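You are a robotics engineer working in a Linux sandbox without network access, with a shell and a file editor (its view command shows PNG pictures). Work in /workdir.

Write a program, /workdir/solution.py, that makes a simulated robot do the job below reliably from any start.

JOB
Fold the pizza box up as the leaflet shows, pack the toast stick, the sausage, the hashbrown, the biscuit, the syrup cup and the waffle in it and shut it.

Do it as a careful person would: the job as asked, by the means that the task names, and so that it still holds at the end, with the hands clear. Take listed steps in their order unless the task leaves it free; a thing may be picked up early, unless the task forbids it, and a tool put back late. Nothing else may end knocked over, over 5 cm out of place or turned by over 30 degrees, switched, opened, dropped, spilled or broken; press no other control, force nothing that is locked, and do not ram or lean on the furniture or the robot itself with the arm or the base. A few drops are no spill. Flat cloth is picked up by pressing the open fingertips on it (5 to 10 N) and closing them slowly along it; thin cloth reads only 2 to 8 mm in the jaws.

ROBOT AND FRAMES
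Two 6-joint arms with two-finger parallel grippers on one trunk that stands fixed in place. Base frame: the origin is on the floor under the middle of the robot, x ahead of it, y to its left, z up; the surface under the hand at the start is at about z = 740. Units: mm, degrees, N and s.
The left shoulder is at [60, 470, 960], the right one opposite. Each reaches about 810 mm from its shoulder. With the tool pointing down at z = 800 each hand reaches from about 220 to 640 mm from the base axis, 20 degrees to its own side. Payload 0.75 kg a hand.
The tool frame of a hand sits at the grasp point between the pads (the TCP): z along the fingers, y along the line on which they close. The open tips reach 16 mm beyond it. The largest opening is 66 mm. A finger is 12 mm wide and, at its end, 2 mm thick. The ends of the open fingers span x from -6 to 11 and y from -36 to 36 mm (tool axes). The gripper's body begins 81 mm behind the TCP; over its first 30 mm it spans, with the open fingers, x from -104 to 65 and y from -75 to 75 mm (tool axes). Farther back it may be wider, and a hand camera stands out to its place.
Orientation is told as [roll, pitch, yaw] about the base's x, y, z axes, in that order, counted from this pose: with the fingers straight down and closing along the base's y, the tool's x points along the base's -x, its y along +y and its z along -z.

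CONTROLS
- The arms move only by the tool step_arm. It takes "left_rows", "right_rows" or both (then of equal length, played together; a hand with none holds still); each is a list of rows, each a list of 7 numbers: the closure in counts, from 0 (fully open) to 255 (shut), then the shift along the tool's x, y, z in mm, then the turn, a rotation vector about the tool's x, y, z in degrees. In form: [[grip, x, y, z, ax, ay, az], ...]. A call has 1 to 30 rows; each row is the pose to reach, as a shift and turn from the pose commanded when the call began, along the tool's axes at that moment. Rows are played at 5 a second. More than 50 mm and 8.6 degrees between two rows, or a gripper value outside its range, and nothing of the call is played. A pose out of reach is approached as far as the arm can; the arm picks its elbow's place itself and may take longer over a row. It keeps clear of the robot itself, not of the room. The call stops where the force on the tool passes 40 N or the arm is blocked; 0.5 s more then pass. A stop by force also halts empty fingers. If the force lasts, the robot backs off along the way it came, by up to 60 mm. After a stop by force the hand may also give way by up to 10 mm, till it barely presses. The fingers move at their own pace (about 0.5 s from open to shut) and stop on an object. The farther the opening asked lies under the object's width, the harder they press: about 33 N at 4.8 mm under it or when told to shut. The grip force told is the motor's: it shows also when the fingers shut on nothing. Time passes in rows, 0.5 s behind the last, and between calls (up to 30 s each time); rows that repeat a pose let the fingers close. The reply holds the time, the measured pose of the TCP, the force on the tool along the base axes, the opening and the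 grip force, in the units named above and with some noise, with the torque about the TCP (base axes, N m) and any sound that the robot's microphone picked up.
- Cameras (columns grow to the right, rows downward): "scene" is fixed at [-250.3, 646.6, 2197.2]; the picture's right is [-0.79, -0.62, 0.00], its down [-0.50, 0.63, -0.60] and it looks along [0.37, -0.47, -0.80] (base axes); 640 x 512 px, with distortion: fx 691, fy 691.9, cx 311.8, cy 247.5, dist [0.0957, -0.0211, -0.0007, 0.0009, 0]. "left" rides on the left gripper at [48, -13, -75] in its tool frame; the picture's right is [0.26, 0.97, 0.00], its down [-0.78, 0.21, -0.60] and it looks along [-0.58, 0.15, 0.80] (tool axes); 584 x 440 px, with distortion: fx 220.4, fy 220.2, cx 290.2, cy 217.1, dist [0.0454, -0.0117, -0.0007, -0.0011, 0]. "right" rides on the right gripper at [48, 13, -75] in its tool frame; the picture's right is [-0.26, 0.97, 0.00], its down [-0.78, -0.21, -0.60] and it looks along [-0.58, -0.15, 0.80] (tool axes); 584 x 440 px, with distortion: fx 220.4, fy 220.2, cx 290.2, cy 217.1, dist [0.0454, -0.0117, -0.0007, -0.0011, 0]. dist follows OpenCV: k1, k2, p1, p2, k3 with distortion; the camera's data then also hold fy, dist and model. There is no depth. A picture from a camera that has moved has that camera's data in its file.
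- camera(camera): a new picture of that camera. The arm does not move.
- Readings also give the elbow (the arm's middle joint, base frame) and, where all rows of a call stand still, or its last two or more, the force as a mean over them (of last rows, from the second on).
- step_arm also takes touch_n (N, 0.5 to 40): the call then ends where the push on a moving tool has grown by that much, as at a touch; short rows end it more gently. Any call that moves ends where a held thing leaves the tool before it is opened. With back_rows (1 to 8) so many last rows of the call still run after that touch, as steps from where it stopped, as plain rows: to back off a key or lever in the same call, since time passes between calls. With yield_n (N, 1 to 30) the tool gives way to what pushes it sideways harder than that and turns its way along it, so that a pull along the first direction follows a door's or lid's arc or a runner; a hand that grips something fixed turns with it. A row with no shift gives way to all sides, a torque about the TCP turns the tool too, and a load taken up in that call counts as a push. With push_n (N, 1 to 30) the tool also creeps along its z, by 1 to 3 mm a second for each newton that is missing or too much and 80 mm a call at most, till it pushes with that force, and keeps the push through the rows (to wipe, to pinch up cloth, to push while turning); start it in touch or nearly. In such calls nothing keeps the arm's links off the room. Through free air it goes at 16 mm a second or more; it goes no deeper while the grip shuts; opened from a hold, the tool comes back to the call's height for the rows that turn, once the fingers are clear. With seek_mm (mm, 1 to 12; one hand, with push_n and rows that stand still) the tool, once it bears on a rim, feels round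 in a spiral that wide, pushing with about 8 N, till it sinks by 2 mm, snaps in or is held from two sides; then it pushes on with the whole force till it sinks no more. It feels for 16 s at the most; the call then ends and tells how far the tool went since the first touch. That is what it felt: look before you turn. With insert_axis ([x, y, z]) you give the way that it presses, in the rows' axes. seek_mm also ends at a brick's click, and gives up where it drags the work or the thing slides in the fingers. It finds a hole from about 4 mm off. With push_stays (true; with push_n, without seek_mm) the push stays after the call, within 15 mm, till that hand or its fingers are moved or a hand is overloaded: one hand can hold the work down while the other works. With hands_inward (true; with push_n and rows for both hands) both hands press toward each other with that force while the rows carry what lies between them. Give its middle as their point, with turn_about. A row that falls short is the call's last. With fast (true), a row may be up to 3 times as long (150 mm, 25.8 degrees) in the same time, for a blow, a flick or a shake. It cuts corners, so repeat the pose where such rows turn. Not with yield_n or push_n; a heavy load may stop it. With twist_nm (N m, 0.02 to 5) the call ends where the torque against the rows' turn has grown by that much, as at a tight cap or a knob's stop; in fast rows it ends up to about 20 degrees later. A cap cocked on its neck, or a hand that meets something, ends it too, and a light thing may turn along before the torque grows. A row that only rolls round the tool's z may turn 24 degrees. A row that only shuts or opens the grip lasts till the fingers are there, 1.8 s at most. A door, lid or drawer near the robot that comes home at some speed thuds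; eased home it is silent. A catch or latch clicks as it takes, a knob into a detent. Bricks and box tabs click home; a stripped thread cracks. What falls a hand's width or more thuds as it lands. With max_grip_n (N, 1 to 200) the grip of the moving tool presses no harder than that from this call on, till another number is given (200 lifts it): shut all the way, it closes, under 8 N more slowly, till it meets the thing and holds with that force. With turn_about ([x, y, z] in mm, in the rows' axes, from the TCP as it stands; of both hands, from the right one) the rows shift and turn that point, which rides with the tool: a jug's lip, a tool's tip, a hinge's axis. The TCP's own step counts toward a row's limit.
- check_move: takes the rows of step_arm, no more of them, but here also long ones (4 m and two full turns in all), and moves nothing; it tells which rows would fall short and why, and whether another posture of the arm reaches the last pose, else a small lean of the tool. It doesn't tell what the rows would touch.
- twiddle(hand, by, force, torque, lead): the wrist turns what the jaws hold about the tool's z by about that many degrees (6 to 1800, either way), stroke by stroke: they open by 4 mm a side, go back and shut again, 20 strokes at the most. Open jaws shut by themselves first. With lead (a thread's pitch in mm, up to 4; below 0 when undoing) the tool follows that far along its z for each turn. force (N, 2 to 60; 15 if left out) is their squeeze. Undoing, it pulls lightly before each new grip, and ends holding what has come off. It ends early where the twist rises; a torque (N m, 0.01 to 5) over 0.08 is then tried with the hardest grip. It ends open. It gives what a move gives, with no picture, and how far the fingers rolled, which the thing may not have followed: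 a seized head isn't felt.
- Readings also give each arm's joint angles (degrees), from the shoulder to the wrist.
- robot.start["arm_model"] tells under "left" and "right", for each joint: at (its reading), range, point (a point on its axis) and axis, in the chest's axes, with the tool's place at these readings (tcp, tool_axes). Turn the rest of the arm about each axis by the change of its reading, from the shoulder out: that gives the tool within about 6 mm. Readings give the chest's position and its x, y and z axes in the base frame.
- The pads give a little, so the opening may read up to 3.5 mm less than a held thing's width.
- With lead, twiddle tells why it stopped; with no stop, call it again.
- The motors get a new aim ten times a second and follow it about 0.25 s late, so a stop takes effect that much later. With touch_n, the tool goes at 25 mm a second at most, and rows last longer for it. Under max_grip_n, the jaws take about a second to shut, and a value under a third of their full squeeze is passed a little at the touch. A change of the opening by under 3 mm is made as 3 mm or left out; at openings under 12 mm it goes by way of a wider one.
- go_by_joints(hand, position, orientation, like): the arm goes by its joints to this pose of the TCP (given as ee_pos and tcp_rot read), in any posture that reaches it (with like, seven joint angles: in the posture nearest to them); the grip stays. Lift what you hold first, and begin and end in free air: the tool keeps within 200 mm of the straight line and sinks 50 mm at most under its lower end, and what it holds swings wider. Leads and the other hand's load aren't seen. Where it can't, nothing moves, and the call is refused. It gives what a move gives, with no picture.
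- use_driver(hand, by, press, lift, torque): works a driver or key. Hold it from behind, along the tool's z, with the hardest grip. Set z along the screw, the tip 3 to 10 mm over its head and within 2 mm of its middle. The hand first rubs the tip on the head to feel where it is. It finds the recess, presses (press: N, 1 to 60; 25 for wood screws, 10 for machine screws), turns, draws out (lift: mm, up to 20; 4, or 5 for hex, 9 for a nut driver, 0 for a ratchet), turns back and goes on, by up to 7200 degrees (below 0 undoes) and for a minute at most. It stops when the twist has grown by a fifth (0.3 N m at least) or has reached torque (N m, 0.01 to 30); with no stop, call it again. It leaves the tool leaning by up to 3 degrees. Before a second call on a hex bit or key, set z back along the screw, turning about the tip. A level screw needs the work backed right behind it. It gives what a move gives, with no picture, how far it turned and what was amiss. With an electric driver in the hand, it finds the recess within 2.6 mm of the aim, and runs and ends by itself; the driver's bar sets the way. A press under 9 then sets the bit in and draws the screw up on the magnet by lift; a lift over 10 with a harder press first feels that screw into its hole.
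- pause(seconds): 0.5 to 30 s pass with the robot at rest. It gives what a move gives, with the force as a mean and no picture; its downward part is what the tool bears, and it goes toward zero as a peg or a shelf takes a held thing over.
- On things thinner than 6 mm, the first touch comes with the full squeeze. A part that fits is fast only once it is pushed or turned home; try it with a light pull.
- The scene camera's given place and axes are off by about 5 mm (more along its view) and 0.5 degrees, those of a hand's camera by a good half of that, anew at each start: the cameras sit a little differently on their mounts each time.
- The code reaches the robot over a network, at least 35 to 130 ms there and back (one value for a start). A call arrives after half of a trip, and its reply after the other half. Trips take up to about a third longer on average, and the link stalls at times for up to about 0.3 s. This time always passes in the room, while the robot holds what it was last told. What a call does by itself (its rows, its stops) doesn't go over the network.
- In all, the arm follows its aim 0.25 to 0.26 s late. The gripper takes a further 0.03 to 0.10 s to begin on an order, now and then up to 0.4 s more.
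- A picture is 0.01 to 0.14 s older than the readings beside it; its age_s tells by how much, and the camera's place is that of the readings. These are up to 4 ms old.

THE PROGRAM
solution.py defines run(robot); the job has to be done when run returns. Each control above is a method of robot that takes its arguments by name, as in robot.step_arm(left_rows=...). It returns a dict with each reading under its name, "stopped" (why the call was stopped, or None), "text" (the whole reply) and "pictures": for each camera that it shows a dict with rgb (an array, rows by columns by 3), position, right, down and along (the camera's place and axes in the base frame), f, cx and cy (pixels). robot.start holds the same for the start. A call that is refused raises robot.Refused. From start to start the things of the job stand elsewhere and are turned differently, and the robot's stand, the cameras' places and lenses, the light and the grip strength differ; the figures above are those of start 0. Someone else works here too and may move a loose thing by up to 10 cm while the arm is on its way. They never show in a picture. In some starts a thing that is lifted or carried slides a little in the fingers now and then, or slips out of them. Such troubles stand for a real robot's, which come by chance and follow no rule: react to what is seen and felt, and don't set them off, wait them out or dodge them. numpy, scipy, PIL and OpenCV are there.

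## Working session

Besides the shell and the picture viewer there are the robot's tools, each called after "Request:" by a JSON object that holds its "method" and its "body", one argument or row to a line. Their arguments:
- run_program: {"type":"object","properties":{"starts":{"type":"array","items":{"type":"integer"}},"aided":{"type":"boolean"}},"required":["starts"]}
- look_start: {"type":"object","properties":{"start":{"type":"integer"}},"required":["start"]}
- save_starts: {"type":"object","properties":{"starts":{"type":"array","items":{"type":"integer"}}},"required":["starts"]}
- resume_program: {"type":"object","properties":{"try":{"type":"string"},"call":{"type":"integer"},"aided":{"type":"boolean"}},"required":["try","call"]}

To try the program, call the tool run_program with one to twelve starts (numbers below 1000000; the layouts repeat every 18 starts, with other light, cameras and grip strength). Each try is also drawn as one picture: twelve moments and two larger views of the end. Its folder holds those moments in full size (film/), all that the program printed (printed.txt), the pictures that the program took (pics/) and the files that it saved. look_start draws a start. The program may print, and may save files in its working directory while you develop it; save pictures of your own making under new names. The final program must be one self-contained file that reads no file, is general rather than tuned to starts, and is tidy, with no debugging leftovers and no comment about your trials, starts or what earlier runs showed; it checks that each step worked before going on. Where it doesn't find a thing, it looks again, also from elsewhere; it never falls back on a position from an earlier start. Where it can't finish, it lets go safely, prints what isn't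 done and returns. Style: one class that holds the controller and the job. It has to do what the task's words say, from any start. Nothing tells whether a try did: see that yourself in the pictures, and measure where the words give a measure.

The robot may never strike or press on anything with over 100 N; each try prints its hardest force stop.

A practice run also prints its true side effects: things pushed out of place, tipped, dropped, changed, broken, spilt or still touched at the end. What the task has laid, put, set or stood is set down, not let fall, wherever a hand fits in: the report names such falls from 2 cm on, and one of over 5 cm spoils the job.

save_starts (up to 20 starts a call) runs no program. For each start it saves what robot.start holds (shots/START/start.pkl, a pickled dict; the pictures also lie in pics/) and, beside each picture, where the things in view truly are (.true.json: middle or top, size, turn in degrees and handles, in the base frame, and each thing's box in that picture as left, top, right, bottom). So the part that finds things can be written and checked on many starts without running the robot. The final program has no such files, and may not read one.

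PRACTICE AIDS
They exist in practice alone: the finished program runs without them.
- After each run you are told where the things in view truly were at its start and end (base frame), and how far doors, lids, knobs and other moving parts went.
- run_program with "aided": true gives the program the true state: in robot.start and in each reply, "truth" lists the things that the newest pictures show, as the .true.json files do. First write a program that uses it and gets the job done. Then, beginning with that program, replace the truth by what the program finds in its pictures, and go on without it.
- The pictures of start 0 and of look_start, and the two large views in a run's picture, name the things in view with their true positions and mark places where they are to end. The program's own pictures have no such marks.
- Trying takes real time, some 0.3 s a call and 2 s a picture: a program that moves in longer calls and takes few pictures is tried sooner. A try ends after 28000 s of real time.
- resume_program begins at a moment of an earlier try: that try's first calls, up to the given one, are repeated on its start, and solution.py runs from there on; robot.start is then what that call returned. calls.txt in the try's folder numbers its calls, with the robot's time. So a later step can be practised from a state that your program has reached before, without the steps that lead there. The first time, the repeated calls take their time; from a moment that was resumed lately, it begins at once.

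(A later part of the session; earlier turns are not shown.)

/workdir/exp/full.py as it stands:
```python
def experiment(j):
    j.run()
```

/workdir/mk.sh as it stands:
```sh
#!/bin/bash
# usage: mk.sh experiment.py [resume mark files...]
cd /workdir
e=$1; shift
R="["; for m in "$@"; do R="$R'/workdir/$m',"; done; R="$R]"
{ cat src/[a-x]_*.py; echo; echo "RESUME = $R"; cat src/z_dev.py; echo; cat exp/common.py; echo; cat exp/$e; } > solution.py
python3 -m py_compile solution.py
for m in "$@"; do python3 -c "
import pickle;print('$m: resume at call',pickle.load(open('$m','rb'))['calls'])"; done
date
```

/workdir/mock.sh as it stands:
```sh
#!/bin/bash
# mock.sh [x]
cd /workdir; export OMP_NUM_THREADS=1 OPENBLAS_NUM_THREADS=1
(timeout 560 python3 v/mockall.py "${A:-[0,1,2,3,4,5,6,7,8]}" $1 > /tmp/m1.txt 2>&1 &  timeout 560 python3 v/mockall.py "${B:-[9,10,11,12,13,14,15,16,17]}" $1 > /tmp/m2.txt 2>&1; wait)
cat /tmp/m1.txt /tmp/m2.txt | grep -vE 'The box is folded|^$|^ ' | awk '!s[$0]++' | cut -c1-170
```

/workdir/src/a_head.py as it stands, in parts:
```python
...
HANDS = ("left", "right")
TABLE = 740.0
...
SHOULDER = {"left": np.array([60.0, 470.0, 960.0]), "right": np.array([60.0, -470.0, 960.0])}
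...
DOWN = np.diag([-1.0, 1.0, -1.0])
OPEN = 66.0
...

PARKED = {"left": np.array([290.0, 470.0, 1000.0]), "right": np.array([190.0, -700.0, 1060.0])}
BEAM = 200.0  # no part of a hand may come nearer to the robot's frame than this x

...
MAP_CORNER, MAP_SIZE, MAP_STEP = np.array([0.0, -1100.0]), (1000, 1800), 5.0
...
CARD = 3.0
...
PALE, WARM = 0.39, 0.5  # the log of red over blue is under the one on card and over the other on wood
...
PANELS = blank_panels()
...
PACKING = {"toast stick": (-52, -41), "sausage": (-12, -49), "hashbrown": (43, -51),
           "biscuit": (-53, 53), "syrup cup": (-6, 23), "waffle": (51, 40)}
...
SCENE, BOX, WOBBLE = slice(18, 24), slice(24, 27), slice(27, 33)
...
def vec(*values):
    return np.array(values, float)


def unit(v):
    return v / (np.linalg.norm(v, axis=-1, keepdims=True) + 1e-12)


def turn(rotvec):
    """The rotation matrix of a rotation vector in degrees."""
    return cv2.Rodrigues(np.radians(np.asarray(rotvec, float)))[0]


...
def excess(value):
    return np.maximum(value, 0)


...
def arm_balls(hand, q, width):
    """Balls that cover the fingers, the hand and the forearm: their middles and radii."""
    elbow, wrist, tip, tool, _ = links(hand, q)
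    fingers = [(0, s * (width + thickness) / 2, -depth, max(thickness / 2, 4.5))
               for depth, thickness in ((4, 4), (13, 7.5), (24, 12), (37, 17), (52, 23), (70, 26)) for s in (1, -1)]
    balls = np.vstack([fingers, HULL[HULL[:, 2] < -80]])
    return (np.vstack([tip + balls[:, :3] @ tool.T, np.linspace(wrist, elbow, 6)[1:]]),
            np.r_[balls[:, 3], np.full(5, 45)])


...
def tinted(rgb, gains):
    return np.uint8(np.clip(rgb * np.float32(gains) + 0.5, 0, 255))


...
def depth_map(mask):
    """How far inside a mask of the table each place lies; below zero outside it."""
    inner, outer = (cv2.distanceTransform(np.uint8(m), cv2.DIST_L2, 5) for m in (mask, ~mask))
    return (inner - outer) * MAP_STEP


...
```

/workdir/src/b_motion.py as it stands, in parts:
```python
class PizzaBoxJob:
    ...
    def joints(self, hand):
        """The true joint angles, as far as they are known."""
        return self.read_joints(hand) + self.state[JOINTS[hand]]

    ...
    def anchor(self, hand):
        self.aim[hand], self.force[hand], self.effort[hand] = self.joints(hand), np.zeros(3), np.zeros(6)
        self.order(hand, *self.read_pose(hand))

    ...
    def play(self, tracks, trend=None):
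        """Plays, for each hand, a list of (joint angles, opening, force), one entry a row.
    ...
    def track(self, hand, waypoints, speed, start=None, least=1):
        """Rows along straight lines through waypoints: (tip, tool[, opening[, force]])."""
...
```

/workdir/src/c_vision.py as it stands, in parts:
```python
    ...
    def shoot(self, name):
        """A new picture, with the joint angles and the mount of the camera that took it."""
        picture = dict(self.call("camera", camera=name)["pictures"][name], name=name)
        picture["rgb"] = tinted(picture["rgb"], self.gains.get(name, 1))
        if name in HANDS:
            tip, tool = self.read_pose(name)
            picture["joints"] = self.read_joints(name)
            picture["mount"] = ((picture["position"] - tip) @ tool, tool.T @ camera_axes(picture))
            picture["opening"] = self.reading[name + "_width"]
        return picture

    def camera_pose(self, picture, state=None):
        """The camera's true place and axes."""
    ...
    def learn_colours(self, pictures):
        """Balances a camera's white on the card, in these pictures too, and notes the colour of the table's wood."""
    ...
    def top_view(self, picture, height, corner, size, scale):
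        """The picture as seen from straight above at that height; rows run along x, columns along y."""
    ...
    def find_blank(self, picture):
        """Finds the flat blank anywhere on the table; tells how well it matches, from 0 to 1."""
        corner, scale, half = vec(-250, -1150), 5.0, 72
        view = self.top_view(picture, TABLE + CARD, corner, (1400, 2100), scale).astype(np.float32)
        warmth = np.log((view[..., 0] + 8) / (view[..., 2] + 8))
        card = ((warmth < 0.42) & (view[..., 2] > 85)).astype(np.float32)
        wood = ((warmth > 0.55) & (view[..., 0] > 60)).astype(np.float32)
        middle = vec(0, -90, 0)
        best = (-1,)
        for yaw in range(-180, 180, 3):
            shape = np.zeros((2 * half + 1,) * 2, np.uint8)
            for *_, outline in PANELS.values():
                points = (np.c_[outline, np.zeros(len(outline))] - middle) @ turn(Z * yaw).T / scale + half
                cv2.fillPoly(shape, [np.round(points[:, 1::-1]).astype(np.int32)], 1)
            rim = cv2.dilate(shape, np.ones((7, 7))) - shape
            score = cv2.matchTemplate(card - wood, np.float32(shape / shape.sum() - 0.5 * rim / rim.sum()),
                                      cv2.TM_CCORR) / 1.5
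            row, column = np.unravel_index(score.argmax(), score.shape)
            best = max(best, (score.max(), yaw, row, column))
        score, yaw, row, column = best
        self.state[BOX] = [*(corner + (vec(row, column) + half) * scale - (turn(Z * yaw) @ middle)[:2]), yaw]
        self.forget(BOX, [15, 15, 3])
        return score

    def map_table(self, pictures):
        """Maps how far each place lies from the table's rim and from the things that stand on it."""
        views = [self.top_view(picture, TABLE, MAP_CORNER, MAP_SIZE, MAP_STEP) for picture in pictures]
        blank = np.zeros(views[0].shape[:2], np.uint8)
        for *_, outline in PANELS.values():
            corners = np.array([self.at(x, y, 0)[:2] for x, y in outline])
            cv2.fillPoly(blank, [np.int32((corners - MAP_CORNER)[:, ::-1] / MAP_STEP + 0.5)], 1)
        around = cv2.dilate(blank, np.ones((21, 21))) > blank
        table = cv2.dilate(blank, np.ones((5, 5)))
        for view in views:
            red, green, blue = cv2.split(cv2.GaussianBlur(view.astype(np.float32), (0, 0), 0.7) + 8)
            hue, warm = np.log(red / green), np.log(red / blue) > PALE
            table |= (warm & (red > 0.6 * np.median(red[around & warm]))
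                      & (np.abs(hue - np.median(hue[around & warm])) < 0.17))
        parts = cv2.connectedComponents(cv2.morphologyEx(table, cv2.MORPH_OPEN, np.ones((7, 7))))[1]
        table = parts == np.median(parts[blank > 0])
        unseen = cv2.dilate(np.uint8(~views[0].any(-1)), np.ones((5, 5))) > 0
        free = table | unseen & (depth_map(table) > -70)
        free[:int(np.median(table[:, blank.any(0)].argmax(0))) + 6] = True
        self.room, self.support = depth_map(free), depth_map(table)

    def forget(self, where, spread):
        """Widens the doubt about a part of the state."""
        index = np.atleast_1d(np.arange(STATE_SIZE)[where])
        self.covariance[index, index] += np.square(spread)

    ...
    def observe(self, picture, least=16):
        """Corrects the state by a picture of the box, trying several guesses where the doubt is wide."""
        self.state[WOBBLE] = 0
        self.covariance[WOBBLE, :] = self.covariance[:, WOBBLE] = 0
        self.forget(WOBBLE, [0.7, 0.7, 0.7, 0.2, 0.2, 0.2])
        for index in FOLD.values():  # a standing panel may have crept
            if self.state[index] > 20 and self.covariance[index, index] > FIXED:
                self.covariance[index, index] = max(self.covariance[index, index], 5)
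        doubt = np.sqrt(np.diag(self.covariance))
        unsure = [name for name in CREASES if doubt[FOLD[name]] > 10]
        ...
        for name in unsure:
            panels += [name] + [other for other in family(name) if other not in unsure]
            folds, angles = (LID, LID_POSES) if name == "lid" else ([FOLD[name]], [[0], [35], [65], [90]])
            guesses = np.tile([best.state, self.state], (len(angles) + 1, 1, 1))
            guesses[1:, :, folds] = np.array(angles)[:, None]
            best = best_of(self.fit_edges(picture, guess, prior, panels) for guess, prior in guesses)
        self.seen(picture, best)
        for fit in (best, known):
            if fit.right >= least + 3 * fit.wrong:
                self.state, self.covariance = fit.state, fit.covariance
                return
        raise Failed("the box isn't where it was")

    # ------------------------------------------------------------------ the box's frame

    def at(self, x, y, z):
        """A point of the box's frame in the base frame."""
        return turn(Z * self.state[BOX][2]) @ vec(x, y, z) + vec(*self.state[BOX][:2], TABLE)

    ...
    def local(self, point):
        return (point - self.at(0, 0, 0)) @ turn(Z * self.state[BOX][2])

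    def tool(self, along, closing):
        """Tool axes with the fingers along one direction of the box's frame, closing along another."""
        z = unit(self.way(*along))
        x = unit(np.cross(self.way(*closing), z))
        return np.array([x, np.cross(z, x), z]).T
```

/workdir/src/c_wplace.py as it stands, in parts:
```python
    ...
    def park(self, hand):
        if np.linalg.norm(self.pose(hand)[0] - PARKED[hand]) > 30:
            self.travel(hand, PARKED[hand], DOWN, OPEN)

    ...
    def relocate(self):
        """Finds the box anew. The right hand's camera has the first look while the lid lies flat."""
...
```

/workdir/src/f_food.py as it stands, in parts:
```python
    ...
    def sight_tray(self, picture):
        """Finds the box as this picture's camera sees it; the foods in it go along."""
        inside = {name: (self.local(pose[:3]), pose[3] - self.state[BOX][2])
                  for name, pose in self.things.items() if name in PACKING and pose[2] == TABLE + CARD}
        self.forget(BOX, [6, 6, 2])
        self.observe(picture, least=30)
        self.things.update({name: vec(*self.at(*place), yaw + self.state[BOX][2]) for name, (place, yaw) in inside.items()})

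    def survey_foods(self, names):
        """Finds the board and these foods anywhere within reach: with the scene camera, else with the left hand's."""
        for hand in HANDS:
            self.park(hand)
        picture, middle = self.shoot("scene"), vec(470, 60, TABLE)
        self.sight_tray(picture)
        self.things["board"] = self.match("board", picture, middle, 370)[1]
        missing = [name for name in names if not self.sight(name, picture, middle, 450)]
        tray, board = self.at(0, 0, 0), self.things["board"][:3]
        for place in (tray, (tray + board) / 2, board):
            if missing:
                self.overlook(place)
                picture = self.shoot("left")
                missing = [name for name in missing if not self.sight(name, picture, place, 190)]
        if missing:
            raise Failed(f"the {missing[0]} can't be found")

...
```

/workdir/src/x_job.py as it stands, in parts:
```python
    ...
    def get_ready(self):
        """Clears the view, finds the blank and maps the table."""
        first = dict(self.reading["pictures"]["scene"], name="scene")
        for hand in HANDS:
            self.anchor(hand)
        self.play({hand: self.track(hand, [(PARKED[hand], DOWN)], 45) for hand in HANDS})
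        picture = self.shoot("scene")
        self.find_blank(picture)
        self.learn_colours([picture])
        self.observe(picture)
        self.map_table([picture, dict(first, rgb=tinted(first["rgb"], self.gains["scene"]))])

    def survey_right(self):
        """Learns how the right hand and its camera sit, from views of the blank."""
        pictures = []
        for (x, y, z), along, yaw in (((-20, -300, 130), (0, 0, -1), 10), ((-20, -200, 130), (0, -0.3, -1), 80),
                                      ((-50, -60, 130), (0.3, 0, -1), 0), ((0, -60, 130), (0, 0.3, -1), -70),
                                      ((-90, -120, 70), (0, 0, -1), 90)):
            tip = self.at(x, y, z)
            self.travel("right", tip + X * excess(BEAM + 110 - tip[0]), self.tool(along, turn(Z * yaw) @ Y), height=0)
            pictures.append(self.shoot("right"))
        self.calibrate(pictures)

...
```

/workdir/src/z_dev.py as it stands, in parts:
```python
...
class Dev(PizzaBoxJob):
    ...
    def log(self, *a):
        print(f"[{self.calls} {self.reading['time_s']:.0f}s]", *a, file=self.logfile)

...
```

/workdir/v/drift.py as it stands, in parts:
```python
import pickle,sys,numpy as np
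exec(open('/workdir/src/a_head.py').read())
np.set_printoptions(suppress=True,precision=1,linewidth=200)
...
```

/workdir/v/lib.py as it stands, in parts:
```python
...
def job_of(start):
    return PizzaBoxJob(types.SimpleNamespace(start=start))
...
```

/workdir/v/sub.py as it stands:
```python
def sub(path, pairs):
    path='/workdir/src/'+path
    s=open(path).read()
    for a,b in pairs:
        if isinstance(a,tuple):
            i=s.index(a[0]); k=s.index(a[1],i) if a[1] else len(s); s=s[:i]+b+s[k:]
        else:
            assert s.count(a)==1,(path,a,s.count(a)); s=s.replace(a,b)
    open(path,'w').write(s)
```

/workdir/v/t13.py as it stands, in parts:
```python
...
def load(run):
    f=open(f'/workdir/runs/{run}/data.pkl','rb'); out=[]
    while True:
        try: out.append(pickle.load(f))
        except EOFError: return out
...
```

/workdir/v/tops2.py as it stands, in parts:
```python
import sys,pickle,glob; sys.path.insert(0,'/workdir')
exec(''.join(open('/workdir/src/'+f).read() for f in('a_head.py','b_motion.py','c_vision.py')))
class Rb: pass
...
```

```bash
cd /workdir; cp -r src src_old15; cat v/g5.py | head -30; cat > /tmp/e.py <<'E'
exec(open('/workdir/v/sub.py').read())
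sub('a_head.py',[
('PARKED = {"left": np.array([290.0, 470.0, 1000.0]), "right": np.array([190.0, -700.0, 1060.0])}\n',
 'PARKED = {"left": np.array([220.0, 620.0, 1060.0]), "right": np.array([190.0, -700.0, 1060.0])}\n'
 'ASIDE = np.array([430.0, -700.0, 960.0])  # here the right arm hides other parts of the table than when parked\n'),
])
sub('c_vision.py',[
('''            picture["opening"] = self.reading[name + "_width"]
''','''        else:
            picture["arms"] = [np.concatenate(part) for part in zip(*(arm_balls(hand, self.joints(hand), OPEN) for hand in HANDS))]
'''),
('''        """Finds the flat blank anywhere on the table; tells how well it matches, from 0 to 1."""''',
 '''        """The best match of the flat blank anywhere on the table: its score and the box's pose."""'''),
('''        self.state[BOX] = [*(corner + (vec(row, column) + half) * scale - (turn(Z * yaw) @ middle)[:2]), yaw]
        self.forget(BOX, [15, 15, 3])
        return score
''','''        return score, vec(*corner + (vec(row, column) + half) * scale - (turn(Z * yaw) @ middle)[:2], yaw)
'''),
(('        views = [self.top_view(picture, TABLE, MAP_CORNER','    def forget('),
'''        shape = tuple(int(size / MAP_STEP) for size in MAP_SIZE)
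        places = np.dstack([*np.indices(shape) * MAP_STEP + MAP_CORNER[:, None, None], np.full(shape, TABLE)])
        blank, unseen = np.zeros(shape, np.uint8), np.ones(shape, bool)
        for *_, outline in PANELS.values():
            corners = np.array([self.at(x, y, 0)[:2] for x, y in outline])
            cv2.fillPoly(blank, [np.int32((corners - MAP_CORNER)[:, ::-1] / MAP_STEP + 0.5)], 1)
        around = cv2.dilate(blank, np.ones((21, 21))) > blank
        wood, even = (cv2.dilate(blank, np.ones((5, 5))) for _ in range(2))
        for picture in pictures:
            view = self.top_view(picture, TABLE, MAP_CORNER, MAP_SIZE, MAP_STEP)
            red, green, blue = cv2.split(cv2.GaussianBlur(view.astype(np.float32), (0, 0), 0.7) + 8)
            hue, warmth = np.log(red / green), np.log(red / blue)
            usual = around & (warmth > PALE)
            wooden = (warmth > PALE) & (red > 0.6 * np.median(red[usual])) & (np.abs(hue - np.median(hue[usual])) < 0.17)
            wood |= wooden
            even |= wooden & (warmth > cv2.dilate(warmth, np.ones((5, 5))) - 0.2)
            eye, (middles, radii) = self.camera_pose(picture)[0], picture["arms"]
            aside = ((middles - eye) ** 2).sum(1) - (unit(places - eye) @ (middles - eye).T) ** 2
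            unseen &= (aside < (radii + 20) ** 2).any(-1) | (cv2.erode(view.max(-1), np.ones((5, 5))) == 0)
        parts = cv2.connectedComponents(cv2.morphologyEx(even, cv2.MORPH_OPEN, np.ones((7, 7))))[1]
        table = cv2.dilate(np.uint8(parts == np.median(parts[blank > 0])), np.ones((3, 3))) & wood > 0
        free = table | unseen & (depth_map(table) > -70)
        free[:int(np.median(table[:, blank.any(0)].argmax(0))) + 6] = True
        self.room, self.support = depth_map(free), depth_map(table)

'''),
('''            if fit.right >= least + 3 * fit.wrong:
                self.state, self.covariance = fit.state, fit.covariance
                return
''','''            if fit.right >= least + 3 * fit.wrong:
                inside = {name: (self.local(pose[:3]), pose[3] - self.state[BOX][2])
                          for name, pose in self.things.items() if name in PACKING and pose[2] == TABLE + CARD}
                self.state, self.covariance = fit.state, fit.covariance
                self.things.update({name: vec(*self.at(*place), yaw + self.state[BOX][2]) for name, (place, yaw) in inside.items()})
                return
'''),
('''        """Corrects the state by a picture of the box, trying several guesses where the doubt is wide."""''',
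 '''        """Corrects the state by a picture of the box, trying several guesses where the doubt is wide. The foods
        in the box go along."""'''),
])
sub('f_food.py',[
(('        """Finds the box as this picture','    def survey_foods'),
'''        """Finds the box as this picture's camera sees it."""
        self.forget(BOX, [6, 6, 2])
        self.observe(picture, least=30)

'''),
('''        self.sight_tray(picture)
        self.things["board"] = self.match''','''        try:
            self.sight_tray(picture)
        except Failed:
            self.relocate()
            self.park("right")
        self.things["board"] = self.match'''),
])
sub('x_job.py',[
(('        """Clears the view, finds','    def survey_right'),
'''        """Finds the blank and maps the table, from pictures with the arms in three places."""
        for hand in HANDS:
            self.anchor(hand)
        pictures = [self.shoot("scene")]
        for places in (dict(PARKED, right=ASIDE), PARKED):
            self.play({hand: self.track(hand, [(places[hand], DOWN)], 45) for hand in HANDS})
            pictures.append(self.shoot("scene"))
        _, self.state[BOX], best = max(((*self.find_blank(picture), picture) for picture in pictures), key=lambda found: found[0])
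        self.forget(BOX, [15, 15, 3])
        self.learn_colours(pictures)
        self.observe(best)
        self.map_table(pictures)

'''),
])
sub('a_head.py',[
('''    """Balls that cover the fingers, the hand and the forearm: their middles and radii."""''','''    """Balls that cover the fingers, the hand and the arm: their middles and radii."""'''),
('''    return (np.vstack([tip + balls[:, :3] @ tool.T, np.linspace(wrist, elbow, 6)[1:]]),
            np.r_[balls[:, 3], np.full(5, 45)])''',
'''    return (np.vstack([tip + balls[:, :3] @ tool.T, np.linspace(wrist, elbow, 6)[1:], np.linspace(elbow, SHOULDER[hand], 6)[1:]]),
            np.r_[balls[:, 3], np.full(10, 45)])'''),
])
E
python3 /tmp/e.py; grep -n '"opening"' src/*.py
```

```text
exec(open('/workdir/v/lib.py').read())
import time
ARR={'toast stick':(0,-115,2),'sausage':(-10,-55,-3),'hashbrown':(-45,25,88),'biscuit':(45,25,0),'syrup cup':(-45,120,0),'waffle':(45,112,3)}
PizzaBoxJob.log=lambda *a:None
def layout(k):
    st=pickle.load(open(f'/workdir/shots/{k}/start.pkl','rb')); j=job_of(st); t={}
    for f in glob.glob(f'/workdir/shots/{k}/pics/*.true.json'):
        d=json.load(open(f)); t.update({x['name']:x for x in (d if isinstance(d,list) else d['things'])})
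    if 'serving board' in t: b=t['serving board']; c,yaw=vec(*b['centre']),b['yaw']
    else:
        n=next(n for n in ARR if n in t); yaw=t[n]['yaw']-ARR[n][2]; c=vec(*t[n]['centre'])-turn(Z*yaw)@vec(*ARR[n][:2],0)
    j.things={n:vec(*(c+turn(Z*yaw)@vec(*a[:2],0))[:2],752,yaw+a[2]) for n,a in ARR.items()}; j.things['board']=vec(*c[:2],740,yaw)
    p=dict(st['pictures']['scene'],name='scene'); j.find_blank(p)
    fs=[d for d in sorted(glob.glob('/workdir/runs/068_*')) if int(d[-3:])%18==k]
    if fs:
        p=pickle.load(open(sorted(glob.glob(fs[0]+'/shot*.pkl'))[0],'rb'))[0]; j.map_table([p])
    else:
        j.map_table([p]); edge=int(np.median([np.argmax(j.support[:,i]>0) for i in range(130,170)]))
        g=np.stack(np.meshgrid(*[MAP_CORNER[i]+np.arange(0,MAP_SIZE[i],MAP_STEP) for i in (0,1)],indexing='ij'),-1)
        bd=outline_distance((g-c[:2])@turn(Z*yaw)[:2,:2],(190,300),0)<0
        left=(g[...,1]>-120)&(g[...,0]<edge*5+410)
        j.room=depth_map(((j.room>0)|left)&~bd); j.support=depth_map(((j.support>0)|left&(g[...,0]>edge*5))&~bd)
    j.covariance[:]=np.eye(STATE_SIZE)*0.1
    for h in HANDS: j.aim[h]=inverse(h,PARKED[h],DOWN)
    j.pose=lambda h:(PARKED[h],DOWN)
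    return j
if __name__=='__main__':
  if sys.argv[1]=='B': PACKING.update({"toast stick": (-30, -52), "sausage": (-35, -11), "hashbrown": (-36, 44),"biscuit": (54, -60), "syrup cup": (50, -4), "waffle": (44, 53)})
  for k in eval(sys.argv[2]):
    j=layout(k); t0=time.time()
```

```bash
cd /workdir; ./mk.sh full.py; cat v/lib.py; cat > v/t26.py <<'E'
import sys
exec(open('/workdir/v/lib.py').read())
tiles=[]
for d in sorted(glob.glob('/workdir/runs/077_*')):
    m=pickle.load(open(f'{d}/mark_stage1.pkl','rb'))
    pic=pickle.load(open(sorted(glob.glob(f'{d}/shot*.pkl'))[0],'rb'))[0]
    pic['rgb']=tinted(pic['rgb'],m['gains']['scene'])
    j=job_of({}); j.__dict__.update(m)
    pic['arms']=[np.concatenate(part) for part in zip(*(arm_balls(h, j.joints(h), OPEN) for h in HANDS))]
    j.map_table([pic])
    v=j.top_view(pic,TABLE,MAP_CORNER,MAP_SIZE,MAP_STEP)[...,::-1].copy()
    v[np.abs(j.support)<6]=(255,0,0); v[np.abs(j.room)<6]=(0,255,0)
    tiles.append(v[::-1,::-1].copy())
cv2.imwrite('v/a.png',np.vstack([np.hstack(tiles[i:i+3]) for i in range(0,12,3)]))
E
python3 v/t26.py
```

```text
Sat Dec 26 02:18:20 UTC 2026
import glob,pickle,sys,json,types
exec(''.join(open(f).read()+'\n' for f in sorted(glob.glob('/workdir/src/[a-x]_*.py'))))
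np.set_printoptions(suppress=True, precision=2, linewidth=200)
def job_of(start):
    return PizzaBoxJob(types.SimpleNamespace(start=start))
def shot(run, k=0):
    f=sorted(glob.glob(f'/workdir/runs/{run}/shot*.pkl'))[k] if isinstance(k,int) else f'/workdir/runs/{run}/shot{k}.pkl'
    pic,state,cov,shift,truth,calls=pickle.load(open(f,'rb'))
    j=job_of({}); j.state,j.covariance,j.camera_shift=state,cov,shift
    return j,pic,truth
def truth_of(k):
    d=json.load(open(glob.glob(f'/workdir/shots/{k}/pics/*scene.true.json')[0]))
    return {t['name']:t for t in (d if isinstance(d,list) else d['things'])}
```

View /workdir/v/a.png

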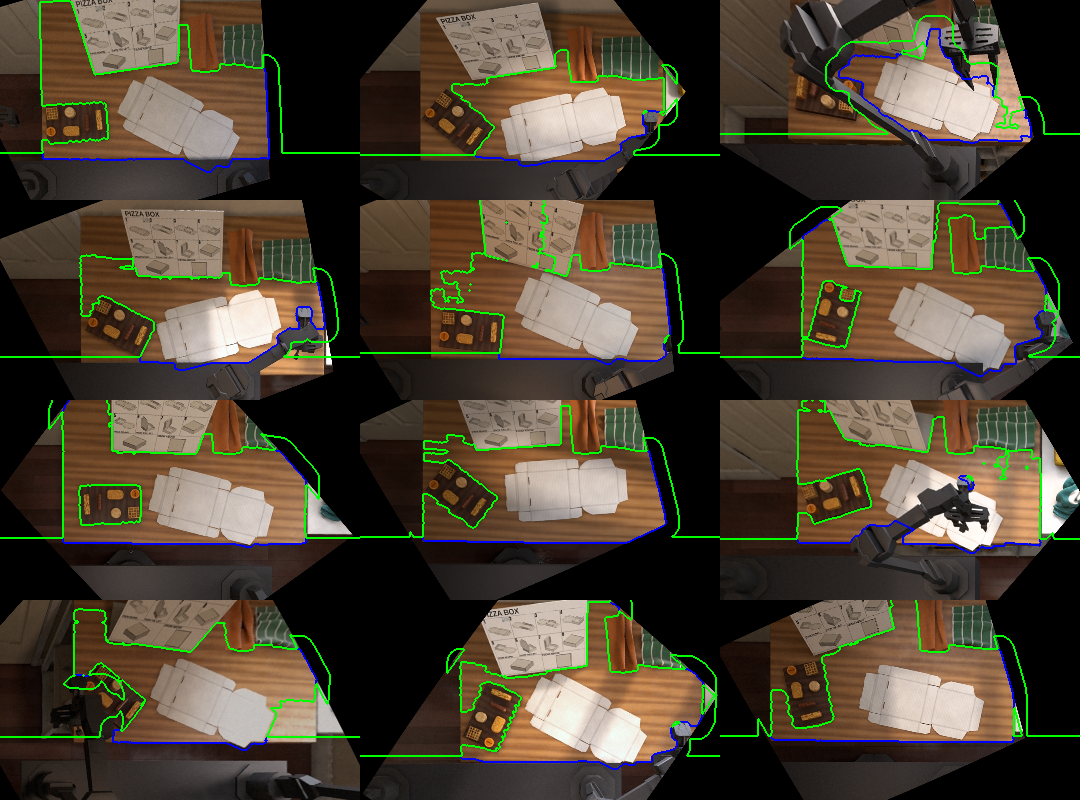

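```bash
cd /workdir; cat > /tmp/e.py <<'E'
exec(open('/workdir/v/sub.py').read())
sub('c_vision.py',[
('''        wood, even = (cv2.dilate(blank, np.ones((5, 5))) for _ in range(2))
''','''        table = cv2.dilate(blank, np.ones((5, 5)))
'''),
(('            wooden = (warmth > PALE) & (red','            eye, (middles'),
'''            light = np.log(red / np.median(red[usual]))  # glare makes wood paler, but also lighter
            table |= ((warmth > PALE) & (warmth + 2 * excess(light) > 0.65 * np.median(warmth[usual])) & (light > -0.5)
                      & (np.abs(hue - np.median(hue[usual])) < 0.17 + excess(light) / 3))
'''),
('cv2.morphologyEx(even,','cv2.morphologyEx(table,'),
('''        table = cv2.dilate(np.uint8(parts == np.median(parts[blank > 0])), np.ones((3, 3))) & wood > 0
''','''        table = parts == np.median(parts[blank > 0])
'''),
])
E
python3 /tmp/e.py; python3 v/t26.py
```

```text
(no output)
```

View /workdir/v/a.png

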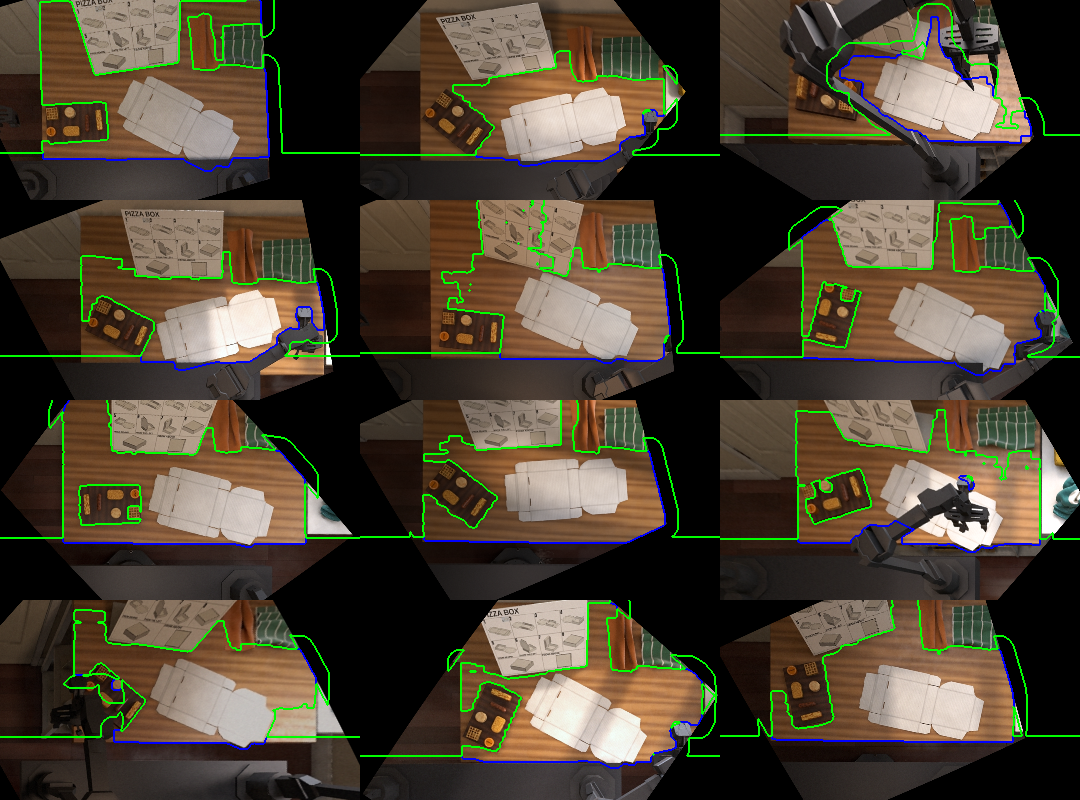

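```bash
cd /workdir; cat > v/t27.py <<'E'
exec(open('/workdir/v/lib.py').read())
for d,P in (('077_start225',[(680,-100),(680,-200),(660,-280),(750,-250),(800,-100),(560,0),(560,200),(620,150),(400,-60),(300,-300),(550,-500),(450,-750)]),('077_start230',[(380,-800),(420,-700),(450,-600),(500,0)]),('077_start220',[(420,-800),(500,-700),(450,-600),(600,-300)])):
    d='/workdir/runs/'+d
    m=pickle.load(open(f'{d}/mark_stage1.pkl','rb'))
    pic=pickle.load(open(sorted(glob.glob(f'{d}/shot*.pkl'))[0],'rb'))[0]
    pic['rgb']=tinted(pic['rgb'],m['gains']['scene'])
    j=job_of({}); j.__dict__.update(m)
    v=cv2.blur(j.top_view(pic,TABLE,MAP_CORNER,MAP_SIZE,MAP_STEP).astype(float),(3,3))+8
    print(d,j.wood)
    for p in P:
        r,g,b=v[int(p[0]/5),int((p[1]+1100)/5)]; print(p,int(r),round(np.log(r/g),2),round(np.log(r/b),2))
E
python3 v/t27.py
```

```text
/workdir/runs/077_start225 {'scene': array([0.41, 0.45, 4.41], dtype=float32)}
(680, -100) 150 0.22 0.47
(680, -200) 153 0.19 0.43
(660, -280) 178 0.17 0.35
(750, -250) 169 0.18 0.39
(800, -100) 141 0.22 0.48
(560, 0) 132 0.43 0.9
(560, 200) 125 0.46 1.0
(620, 150) 110 0.48 1.02
(400, -60) 135 0.41 0.86
(300, -300) 200 0.08 0.15
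(550, -500) 148 0.29 0.54
(450, -750) 159 0.3 0.64
/workdir/runs/077_start230 {'scene': array([0.43, 0.46, 4.25], dtype=float32)}
(380, -800) 204 0.08 0.21
(420, -700) 193 0.21 0.41
(450, -600) 204 0.02 0.03
(500, 0) 63 0.34 0.55
/workdir/runs/077_start220 {'scene': array([0.4 , 0.45, 4.39], dtype=float32)}
(420, -800) 211 0.23 0.42
(500, -700) 225 0.22 0.42
(450, -600) 247 0.06 0.09
(600, -300) 214 0.08 0.14
```

```bash
cd /workdir; python3 - <<'E'
s=open('v/g5.py').read()
s=s.replace("j.find_blank(p)\n","j.state[BOX]=j.find_blank(p)[1]; p['arms']=[np.concatenate(part) for part in zip(*(arm_balls(h, j.joints(h), OPEN) for h in HANDS))]\n")
s=s.replace("[0]; j.map_table([p])","[0]; p['arms']=[np.zeros((1,3)),np.zeros(1)]; j.map_table([p])")
open('v/g5.py','w').write(s)
E
./mk.sh full.py; ./mock.sh x; cat exp/full.py; cat exp/common.py | head -30
```

```text
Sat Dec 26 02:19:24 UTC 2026
0 t 1098 shifts 6 front [ 317 -273   -9] 699 back [ 352 -212   14] 643 front:1 8 18 |
1 t 1232 shifts 8 front [357 -85   2] 541 back [387 -32   2] 515 front:1 0 1 |
2 t 1169 shifts 6 front [ 338 -212   -3] 647 back [ 391 -149    2] 612 front:1 0 5 |
3 t 1138 shifts 9 front [ 309 -190   -6] 617 back [ 388 -104    5] 571 front:1 0 1 |
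4 t 1160 shifts 9 front [ 340 -237    0] 668 back [ 410 -107    0] 591 front:1 0 9 |
5 t 1119 shifts 9 front [ 298 -209   -2] 628 back [ 387 -124    3] 590 front:1 0 2 |
6 t 1197 shifts 8 front [ 304 -235   -2] 654 back [ 395 -107    9] 575 front:1 0 6 |
7 t 1182 shifts 8 front [ 305 -214    0] 634 back [396 -80  11] 551 front:1 0 2 |
8 t 1162 shifts 7 front [ 317 -281    3] 697 back [ 367 -207    3] 651 front:1 0 14 |
9 t 1135 shifts 6 front [ 340 -248   -6] 684 back [ 369 -161    5] 610 front:1 4 14 |
10 t 1140 shifts 7 front [ 310 -189   -5] 617 back [ 423 -129    0] 617 front:1 0 1 |
11 t 1160 shifts 9 front [ 358 -231   -2] 673 back [ 392 -136    2] 602 front:1 0 11 |
12 t 1216 shifts 8 front [ 341 -170   -2] 611 back [ 375 -159   21] 604 front:1 0 1 |
13 t 1208 shifts 8 front [ 360 -245    6] 680 back [ 375 -169   12] 616 front:1 0 10 |
14 t 1205 shifts 8 front [ 342 -238    0] 670 back [ 386 -155    6] 613 front:1 0 9 |
15 t 1146 shifts 7 front [ 297 -286   -2] 699 back [ 327 -235   39] 659 front:1 0 17 |
16 t 1179 shifts 8 front [ 323 -165   -3] 598 back [ 322 -188   33] 610 front:1 0 1 |
17 t 1185 shifts 9 front [ 419 -177    6] 648 back [ 424 -185   18] 651 front:1 0 5 |
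def experiment(j):
    j.run()
```

Request:
{"method": "run_program", "body": {
  "starts": [234,235,236,238,239,240,242,243,245,247,248,249],
  "aided": true
}}

```text
start 234: the program ran to its end; ended at 4337 s after 1582 calls; force stops 0; side effects: none; picture: runs/078_start234/film.png
truly, at the start (base frame, mm): pizza box middle [384.0, -298.0, 741.0], turned 172.0 degrees; toast stick middle [312.0, 92.0, 762.0], turned -100.0 degrees; pizza box inside top [384.0, -300.0, 743.0], turned 172.0 degrees; sausage middle [373.0, 90.0, 762.0], turned -105.0 degrees; hashbrown middle [459.0, 108.0, 760.0], turned -14.0 degrees; biscuit middle [440.0, 20.0, 764.0], turned -102.0 degrees; syrup cup middle [552.0, 89.0, 763.0], turned -102.0 degrees; waffle middle [526.0, 2.0, 760.0], turned -99.0 degrees; serving board middle [425.0, 69.0, 746.0], turned -102.0 degrees; pizza box front wall middle [403.0, -172.0, 741.0], turned to -0.0 degrees (shut 90.0, open 0.0); pizza box wall top middle [408.0, -142.0, 741.0], turned to -0.0 degrees (shut 90.0, open 0.0); pizza box right front ear middle [281.0, -154.0, 741.0], turned to -0.0 degrees (shut 90.0, open 0.0); pizza box inner wall middle [412.0, -113.0, 741.0], turned to 0.0 degrees (shut 90.0, open 0.0); pizza box right side middle [263.0, -280.0, 741.0], turned to 0.0 degrees (shut 90.0, open 0.0); pizza box left front ear middle [525.0, -190.0, 741.0], turned to -0.0 degrees (shut 90.0, open 0.0); pizza box left side middle [506.0, -316.0, 741.0], turned to 0.0 degrees (shut 90.0, open 0.0)
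truly, at the end (base frame, mm): pizza box middle [315.0, -479.0, 742.0], turned -143.0 degrees; toast stick middle [312.0, 92.0, 762.0], turned -100.0 degrees; pizza box inside top [316.0, -480.0, 743.0], turned -143.0 degrees; sausage middle [373.0, 90.0, 762.0], turned -105.0 degrees; hashbrown middle [459.0, 108.0, 760.0], turned -14.0 degrees; biscuit middle [440.0, 20.0, 764.0], turned -102.0 degrees; syrup cup middle [552.0, 89.0, 763.0], turned -102.0 degrees; waffle middle [526.0, 2.0, 760.0], turned -99.0 degrees; pizza box left lid wing middle [538.0, -629.0, 762.0], turned to 103.6 degrees (shut 90.0, open 0.0); pizza box left back ear middle [434.0, -522.0, 769.0], turned to 73.6 degrees (shut 90.0, open 0.0); pizza box lid middle [466.0, -679.0, 741.0], turned to 0.0 degrees (shut 90.0, open 0.0); pizza box back wall middle [392.0, -581.0, 742.0], turned to -0.0 degrees (shut 90.0, open 0.0); pizza box right lid wing middle [397.0, -736.0, 762.0], turned to 95.4 degrees (shut 90.0, open 0.0); pizza box lid flap middle [538.0, -773.0, 742.0], turned to 0.4 degrees (shut 90.0, open 0.0); pizza box right back ear middle [324.0, -605.0, 769.0], turned to 74.4 degrees (shut 90.0, open 0.0); pizza box left side middle [392.0, -420.0, 768.0], turned to 88.6 degrees (shut 90.0, open 0.0)
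truly, parts that move: pizza box front wall turns from 90 (shut) to 0 (open) degrees: -0 at the start, -0.6 to 91 on the way, 89.6 at the end; pizza box wall top turns from 90 (shut) to 0 (open) degrees: -0 at the start, -0.1 to 80.5 on the way, 76.8 at the end; pizza box right front ear turns from 90 (shut) to 0 (open) degrees: -0 at the start, -17.6 to 146 on the way, 89.6 at the end; pizza box inner wall turns from 90 (shut) to 0 (open) degrees: 0 at the start, -0.2 to 124.2 on the way, 102.3 at the end; pizza box right side turns from 90 (shut) to 0 (open) degrees: 0 at the start, 0 to 143.9 on the way, 88.6 at the end; pizza box left front ear turns from 90 (shut) to 0 (open) degrees: -0 at the start, -17.8 to 140.8 on the way, 89.6 at the end; pizza box left side turns from 90 (shut) to 0 (open) degrees: 0 at the start, 0 to 144 on the way, 88.6 at the end; pizza box lid flap turns from 90 (shut) to 0 (open) degrees: 0 at the start, 0 to 0.6 on the way, 0.4 at the end
Stopped because the far wing panel doesn't stand. Not done: folding the wings and the flap, raising the back wall and the lid, packing the foods, shutting the lid.

start 235: the program ran to its end; ended at 1438 s after 701 calls; force stops 1, the hardest at 46 N; side effects: none; picture: runs/078_start235/film.png
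truly, at the start (base frame, mm): pizza box middle [410.0, -128.0, 741.0], turned 153.0 degrees; toast stick middle [383.0, 187.0, 762.0], turned 5.0 degrees; pizza box inside top [410.0, -129.0, 743.0], turned 153.0 degrees; sausage middle [370.0, 247.0, 762.0], turned 0.0 degrees; hashbrown middle [331.0, 325.0, 760.0], turned 91.0 degrees; biscuit middle [421.0, 329.0, 764.0], turned 3.0 degrees; syrup cup middle [326.0, 420.0, 763.0], turned 3.0 degrees; waffle middle [416.0, 416.0, 760.0], turned 6.0 degrees; pizza box right front ear middle [360.0, 42.0, 741.0], turned to -0.0 degrees (shut 90.0, open 0.0); pizza box right side middle [301.0, -71.0, 741.0], turned to 0.0 degrees (shut 90.0, open 0.0); pizza box front wall middle [469.0, -14.0, 741.0], turned to -0.0 degrees (shut 90.0, open 0.0); pizza box wall top middle [483.0, 13.0, 741.0], turned to -0.0 degrees (shut 90.0, open 0.0); pizza box inner wall middle [496.0, 39.0, 741.0], turned to 0.0 degrees (shut 90.0, open 0.0); pizza box right back ear middle [243.0, -185.0, 741.0], turned to 0.0 degrees (shut 90.0, open 0.0); serving board middle [377.0, 302.0, 746.0], turned 3.0 degrees; pizza box back wall middle [352.0, -242.0, 741.0], turned to -0.0 degrees (shut 90.0, open 0.0)
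truly, at the end (base frame, mm): pizza box middle [399.0, -37.0, 741.0], turned -177.0 degrees; toast stick middle [383.0, 187.0, 762.0], turned 5.0 degrees; pizza box inside top [399.0, -39.0, 743.0], turned -177.0 degrees; sausage middle [370.0, 247.0, 762.0], turned 0.0 degrees; biscuit middle [421.0, 329.0, 764.0], turned 3.0 degrees; syrup cup middle [326.0, 420.0, 763.0], turned 3.0 degrees; waffle middle [416.0, 416.0, 760.0], turned 6.0 degrees; pizza box wall top middle [393.0, 61.0, 795.0], turned to 79.5 degrees (shut 90.0, open 0.0); pizza box inner wall middle [393.0, 57.0, 770.0], turned to 99.6 degrees (shut 90.0, open 0.0); pizza box right front ear middle [327.0, 57.0, 767.0], turned to 89.6 degrees (shut 90.0, open 0.0); pizza box front wall middle [393.0, 64.0, 768.0], turned to 89.6 degrees (shut 90.0, open 0.0); pizza box right back ear middle [337.0, -146.0, 767.0], turned to 75.6 degrees (shut 90.0, open 0.0); pizza box right side middle [303.0, -43.0, 768.0], turned to 91.4 degrees (shut 90.0, open 0.0); pizza box left front ear middle [461.0, 65.0, 769.0], turned to 89.6 degrees (shut 90.0, open 0.0); pizza box back wall middle [406.0, -165.0, 742.0], turned to 0.1 degrees (shut 90.0, open 0.0); pizza box left side middle [496.0, -32.0, 768.0], turned to 88.7 degrees (shut 90.0, open 0.0)
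truly, parts that move: pizza box right front ear turns from 90 (shut) to 0 (open) degrees: -0 at the start, -50.7 to 142.2 on the way, 89.6 at the end; pizza box right side turns from 90 (shut) to 0 (open) degrees: 0 at the start, 0 to 154.3 on the way, 91.4 at the end; pizza box front wall turns from 90 (shut) to 0 (open) degrees: -0 at the start, -0.4 to 90.5 on the way, 89.6 at the end; pizza box wall top turns from 90 (shut) to 0 (open) degrees: -0 at the start, -0.9 to 81.5 on the way, 79.5 at the end; pizza box inner wall turns from 90 (shut) to 0 (open) degrees: 0 at the start, -0.1 to 124.4 on the way, 99.6 at the end; pizza box right back ear turns from 90 (shut) to 0 (open) degrees: 0 at the start, -51.1 to 142.1 on the way, 75.6 at the end; pizza box back wall turns from 90 (shut) to 0 (open) degrees: -0 at the start, -0.5 to 0.3 on the way, 0.1 at the end; pizza box left lid wing turns from 90 (shut) to 0 (open) degrees: 0 at the start, 0 to 159 on the way, 95.1 at the end
Stopped because the arm stopped short: stopped in row 9 (left hand): the arm was blocked (hand on the other arm); the commanded pose is now the measured one. Not done: raising the back wall and the lid, packing the foods, shutting the lid.

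start 236: the program ran to its end; ended at 965 s after 483 calls; force stops 3, the hardest at 48 N; side effects: go box inner is still touched; picture: runs/078_start236/film.png
truly, at the start (base frame, mm): pizza box middle [432.0, -237.0, 741.0], turned 166.0 degrees; toast stick middle [558.0, 60.0, 762.0], turned 71.0 degrees; pizza box inside top [432.0, -238.0, 743.0], turned 166.0 degrees; sausage middle [499.0, 72.0, 762.0], turned 66.0 degrees; hashbrown middle [412.0, 68.0, 760.0], turned 157.0 degrees; biscuit middle [444.0, 152.0, 764.0], turned 69.0 degrees; syrup cup middle [323.0, 102.0, 763.0], turned 69.0 degrees; waffle middle [362.0, 183.0, 760.0], turned 72.0 degrees; pizza box right front ear middle [343.0, -83.0, 741.0], turned to -0.0 degrees (shut 90.0, open 0.0); pizza box right side middle [313.0, -207.0, 741.0], turned to 0.0 degrees (shut 90.0, open 0.0); pizza box front wall middle [463.0, -112.0, 741.0], turned to -0.0 degrees (shut 90.0, open 0.0); pizza box wall top middle [470.0, -83.0, 741.0], turned to -0.0 degrees (shut 90.0, open 0.0); pizza box inner wall middle [477.0, -55.0, 741.0], turned to 0.0 degrees (shut 90.0, open 0.0); serving board middle [451.0, 101.0, 746.0], turned 69.0 degrees; pizza box right back ear middle [282.0, -331.0, 741.0], turned to 0.0 degrees (shut 90.0, open 0.0); pizza box back wall middle [401.0, -361.0, 741.0], turned to -0.0 degrees (shut 90.0, open 0.0)
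truly, at the end (base frame, mm): pizza box middle [317.0, -116.0, 742.0], turned 176.0 degrees; toast stick middle [558.0, 60.0, 762.0], turned 71.0 degrees; sausage middle [499.0, 72.0, 762.0], turned 66.0 degrees; hashbrown middle [412.0, 68.0, 760.0], turned 157.0 degrees; biscuit middle [444.0, 152.0, 764.0], turned 69.0 degrees; syrup cup middle [323.0, 102.0, 763.0], turned 69.0 degrees; waffle middle [362.0, 183.0, 760.0], turned 72.0 degrees; pizza box wall top middle [323.0, -16.0, 798.0], turned to 20.5 degrees (shut 90.0, open 0.0); pizza box inner wall middle [322.0, -33.0, 780.0], turned to 121.2 degrees (shut 90.0, open 0.0); pizza box front wall middle [324.0, -15.0, 768.0], turned to 89.7 degrees (shut 90.0, open 0.0); pizza box left side middle [415.0, -123.0, 768.0], turned to 85.8 degrees (shut 90.0, open 0.0); pizza box right side middle [219.0, -110.0, 768.0], turned to 85.8 degrees (shut 90.0, open 0.0); pizza box left back ear middle [381.0, -228.0, 770.0], turned to 70.9 degrees (shut 90.0, open 0.0); pizza box right back ear middle [240.0, -219.0, 770.0], turned to 71.2 degrees (shut 90.0, open 0.0); serving board middle [451.0, 101.0, 746.0], turned 69.0 degrees; pizza box back wall middle [309.0, -244.0, 742.0], turned to -0.1 degrees (shut 90.0, open 0.0)
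truly, parts that move: pizza box right front ear turns from 90 (shut) to 0 (open) degrees: -0 at the start, -17 to 143.7 on the way, 89.6 at the end; pizza box right side turns from 90 (shut) to 0 (open) degrees: 0 at the start, 0 to 143.7 on the way, 85.8 at the end; pizza box front wall turns from 90 (shut) to 0 (open) degrees: -0 at the start, -0.2 to 95.5 on the way, 89.7 at the end; pizza box wall top turns from 90 (shut) to 0 (open) degrees: -0 at the start, -0.3 to 27.6 on the way, 20.5 at the end; pizza box inner wall turns from 90 (shut) to 0 (open) degrees: 0 at the start, -0.1 to 134.9 on the way, 121.2 at the end; pizza box right back ear turns from 90 (shut) to 0 (open) degrees: 0 at the start, -17.3 to 137.9 on the way, 71.2 at the end; pizza box back wall turns from 90 (shut) to 0 (open) degrees: -0 at the start, -0.5 to 0.2 on the way, -0.1 at the end; pizza box lid flap turns from 90 (shut) to 0 (open) degrees: 0 at the start, 0 to 0.1 on the way, 0.1 at the end
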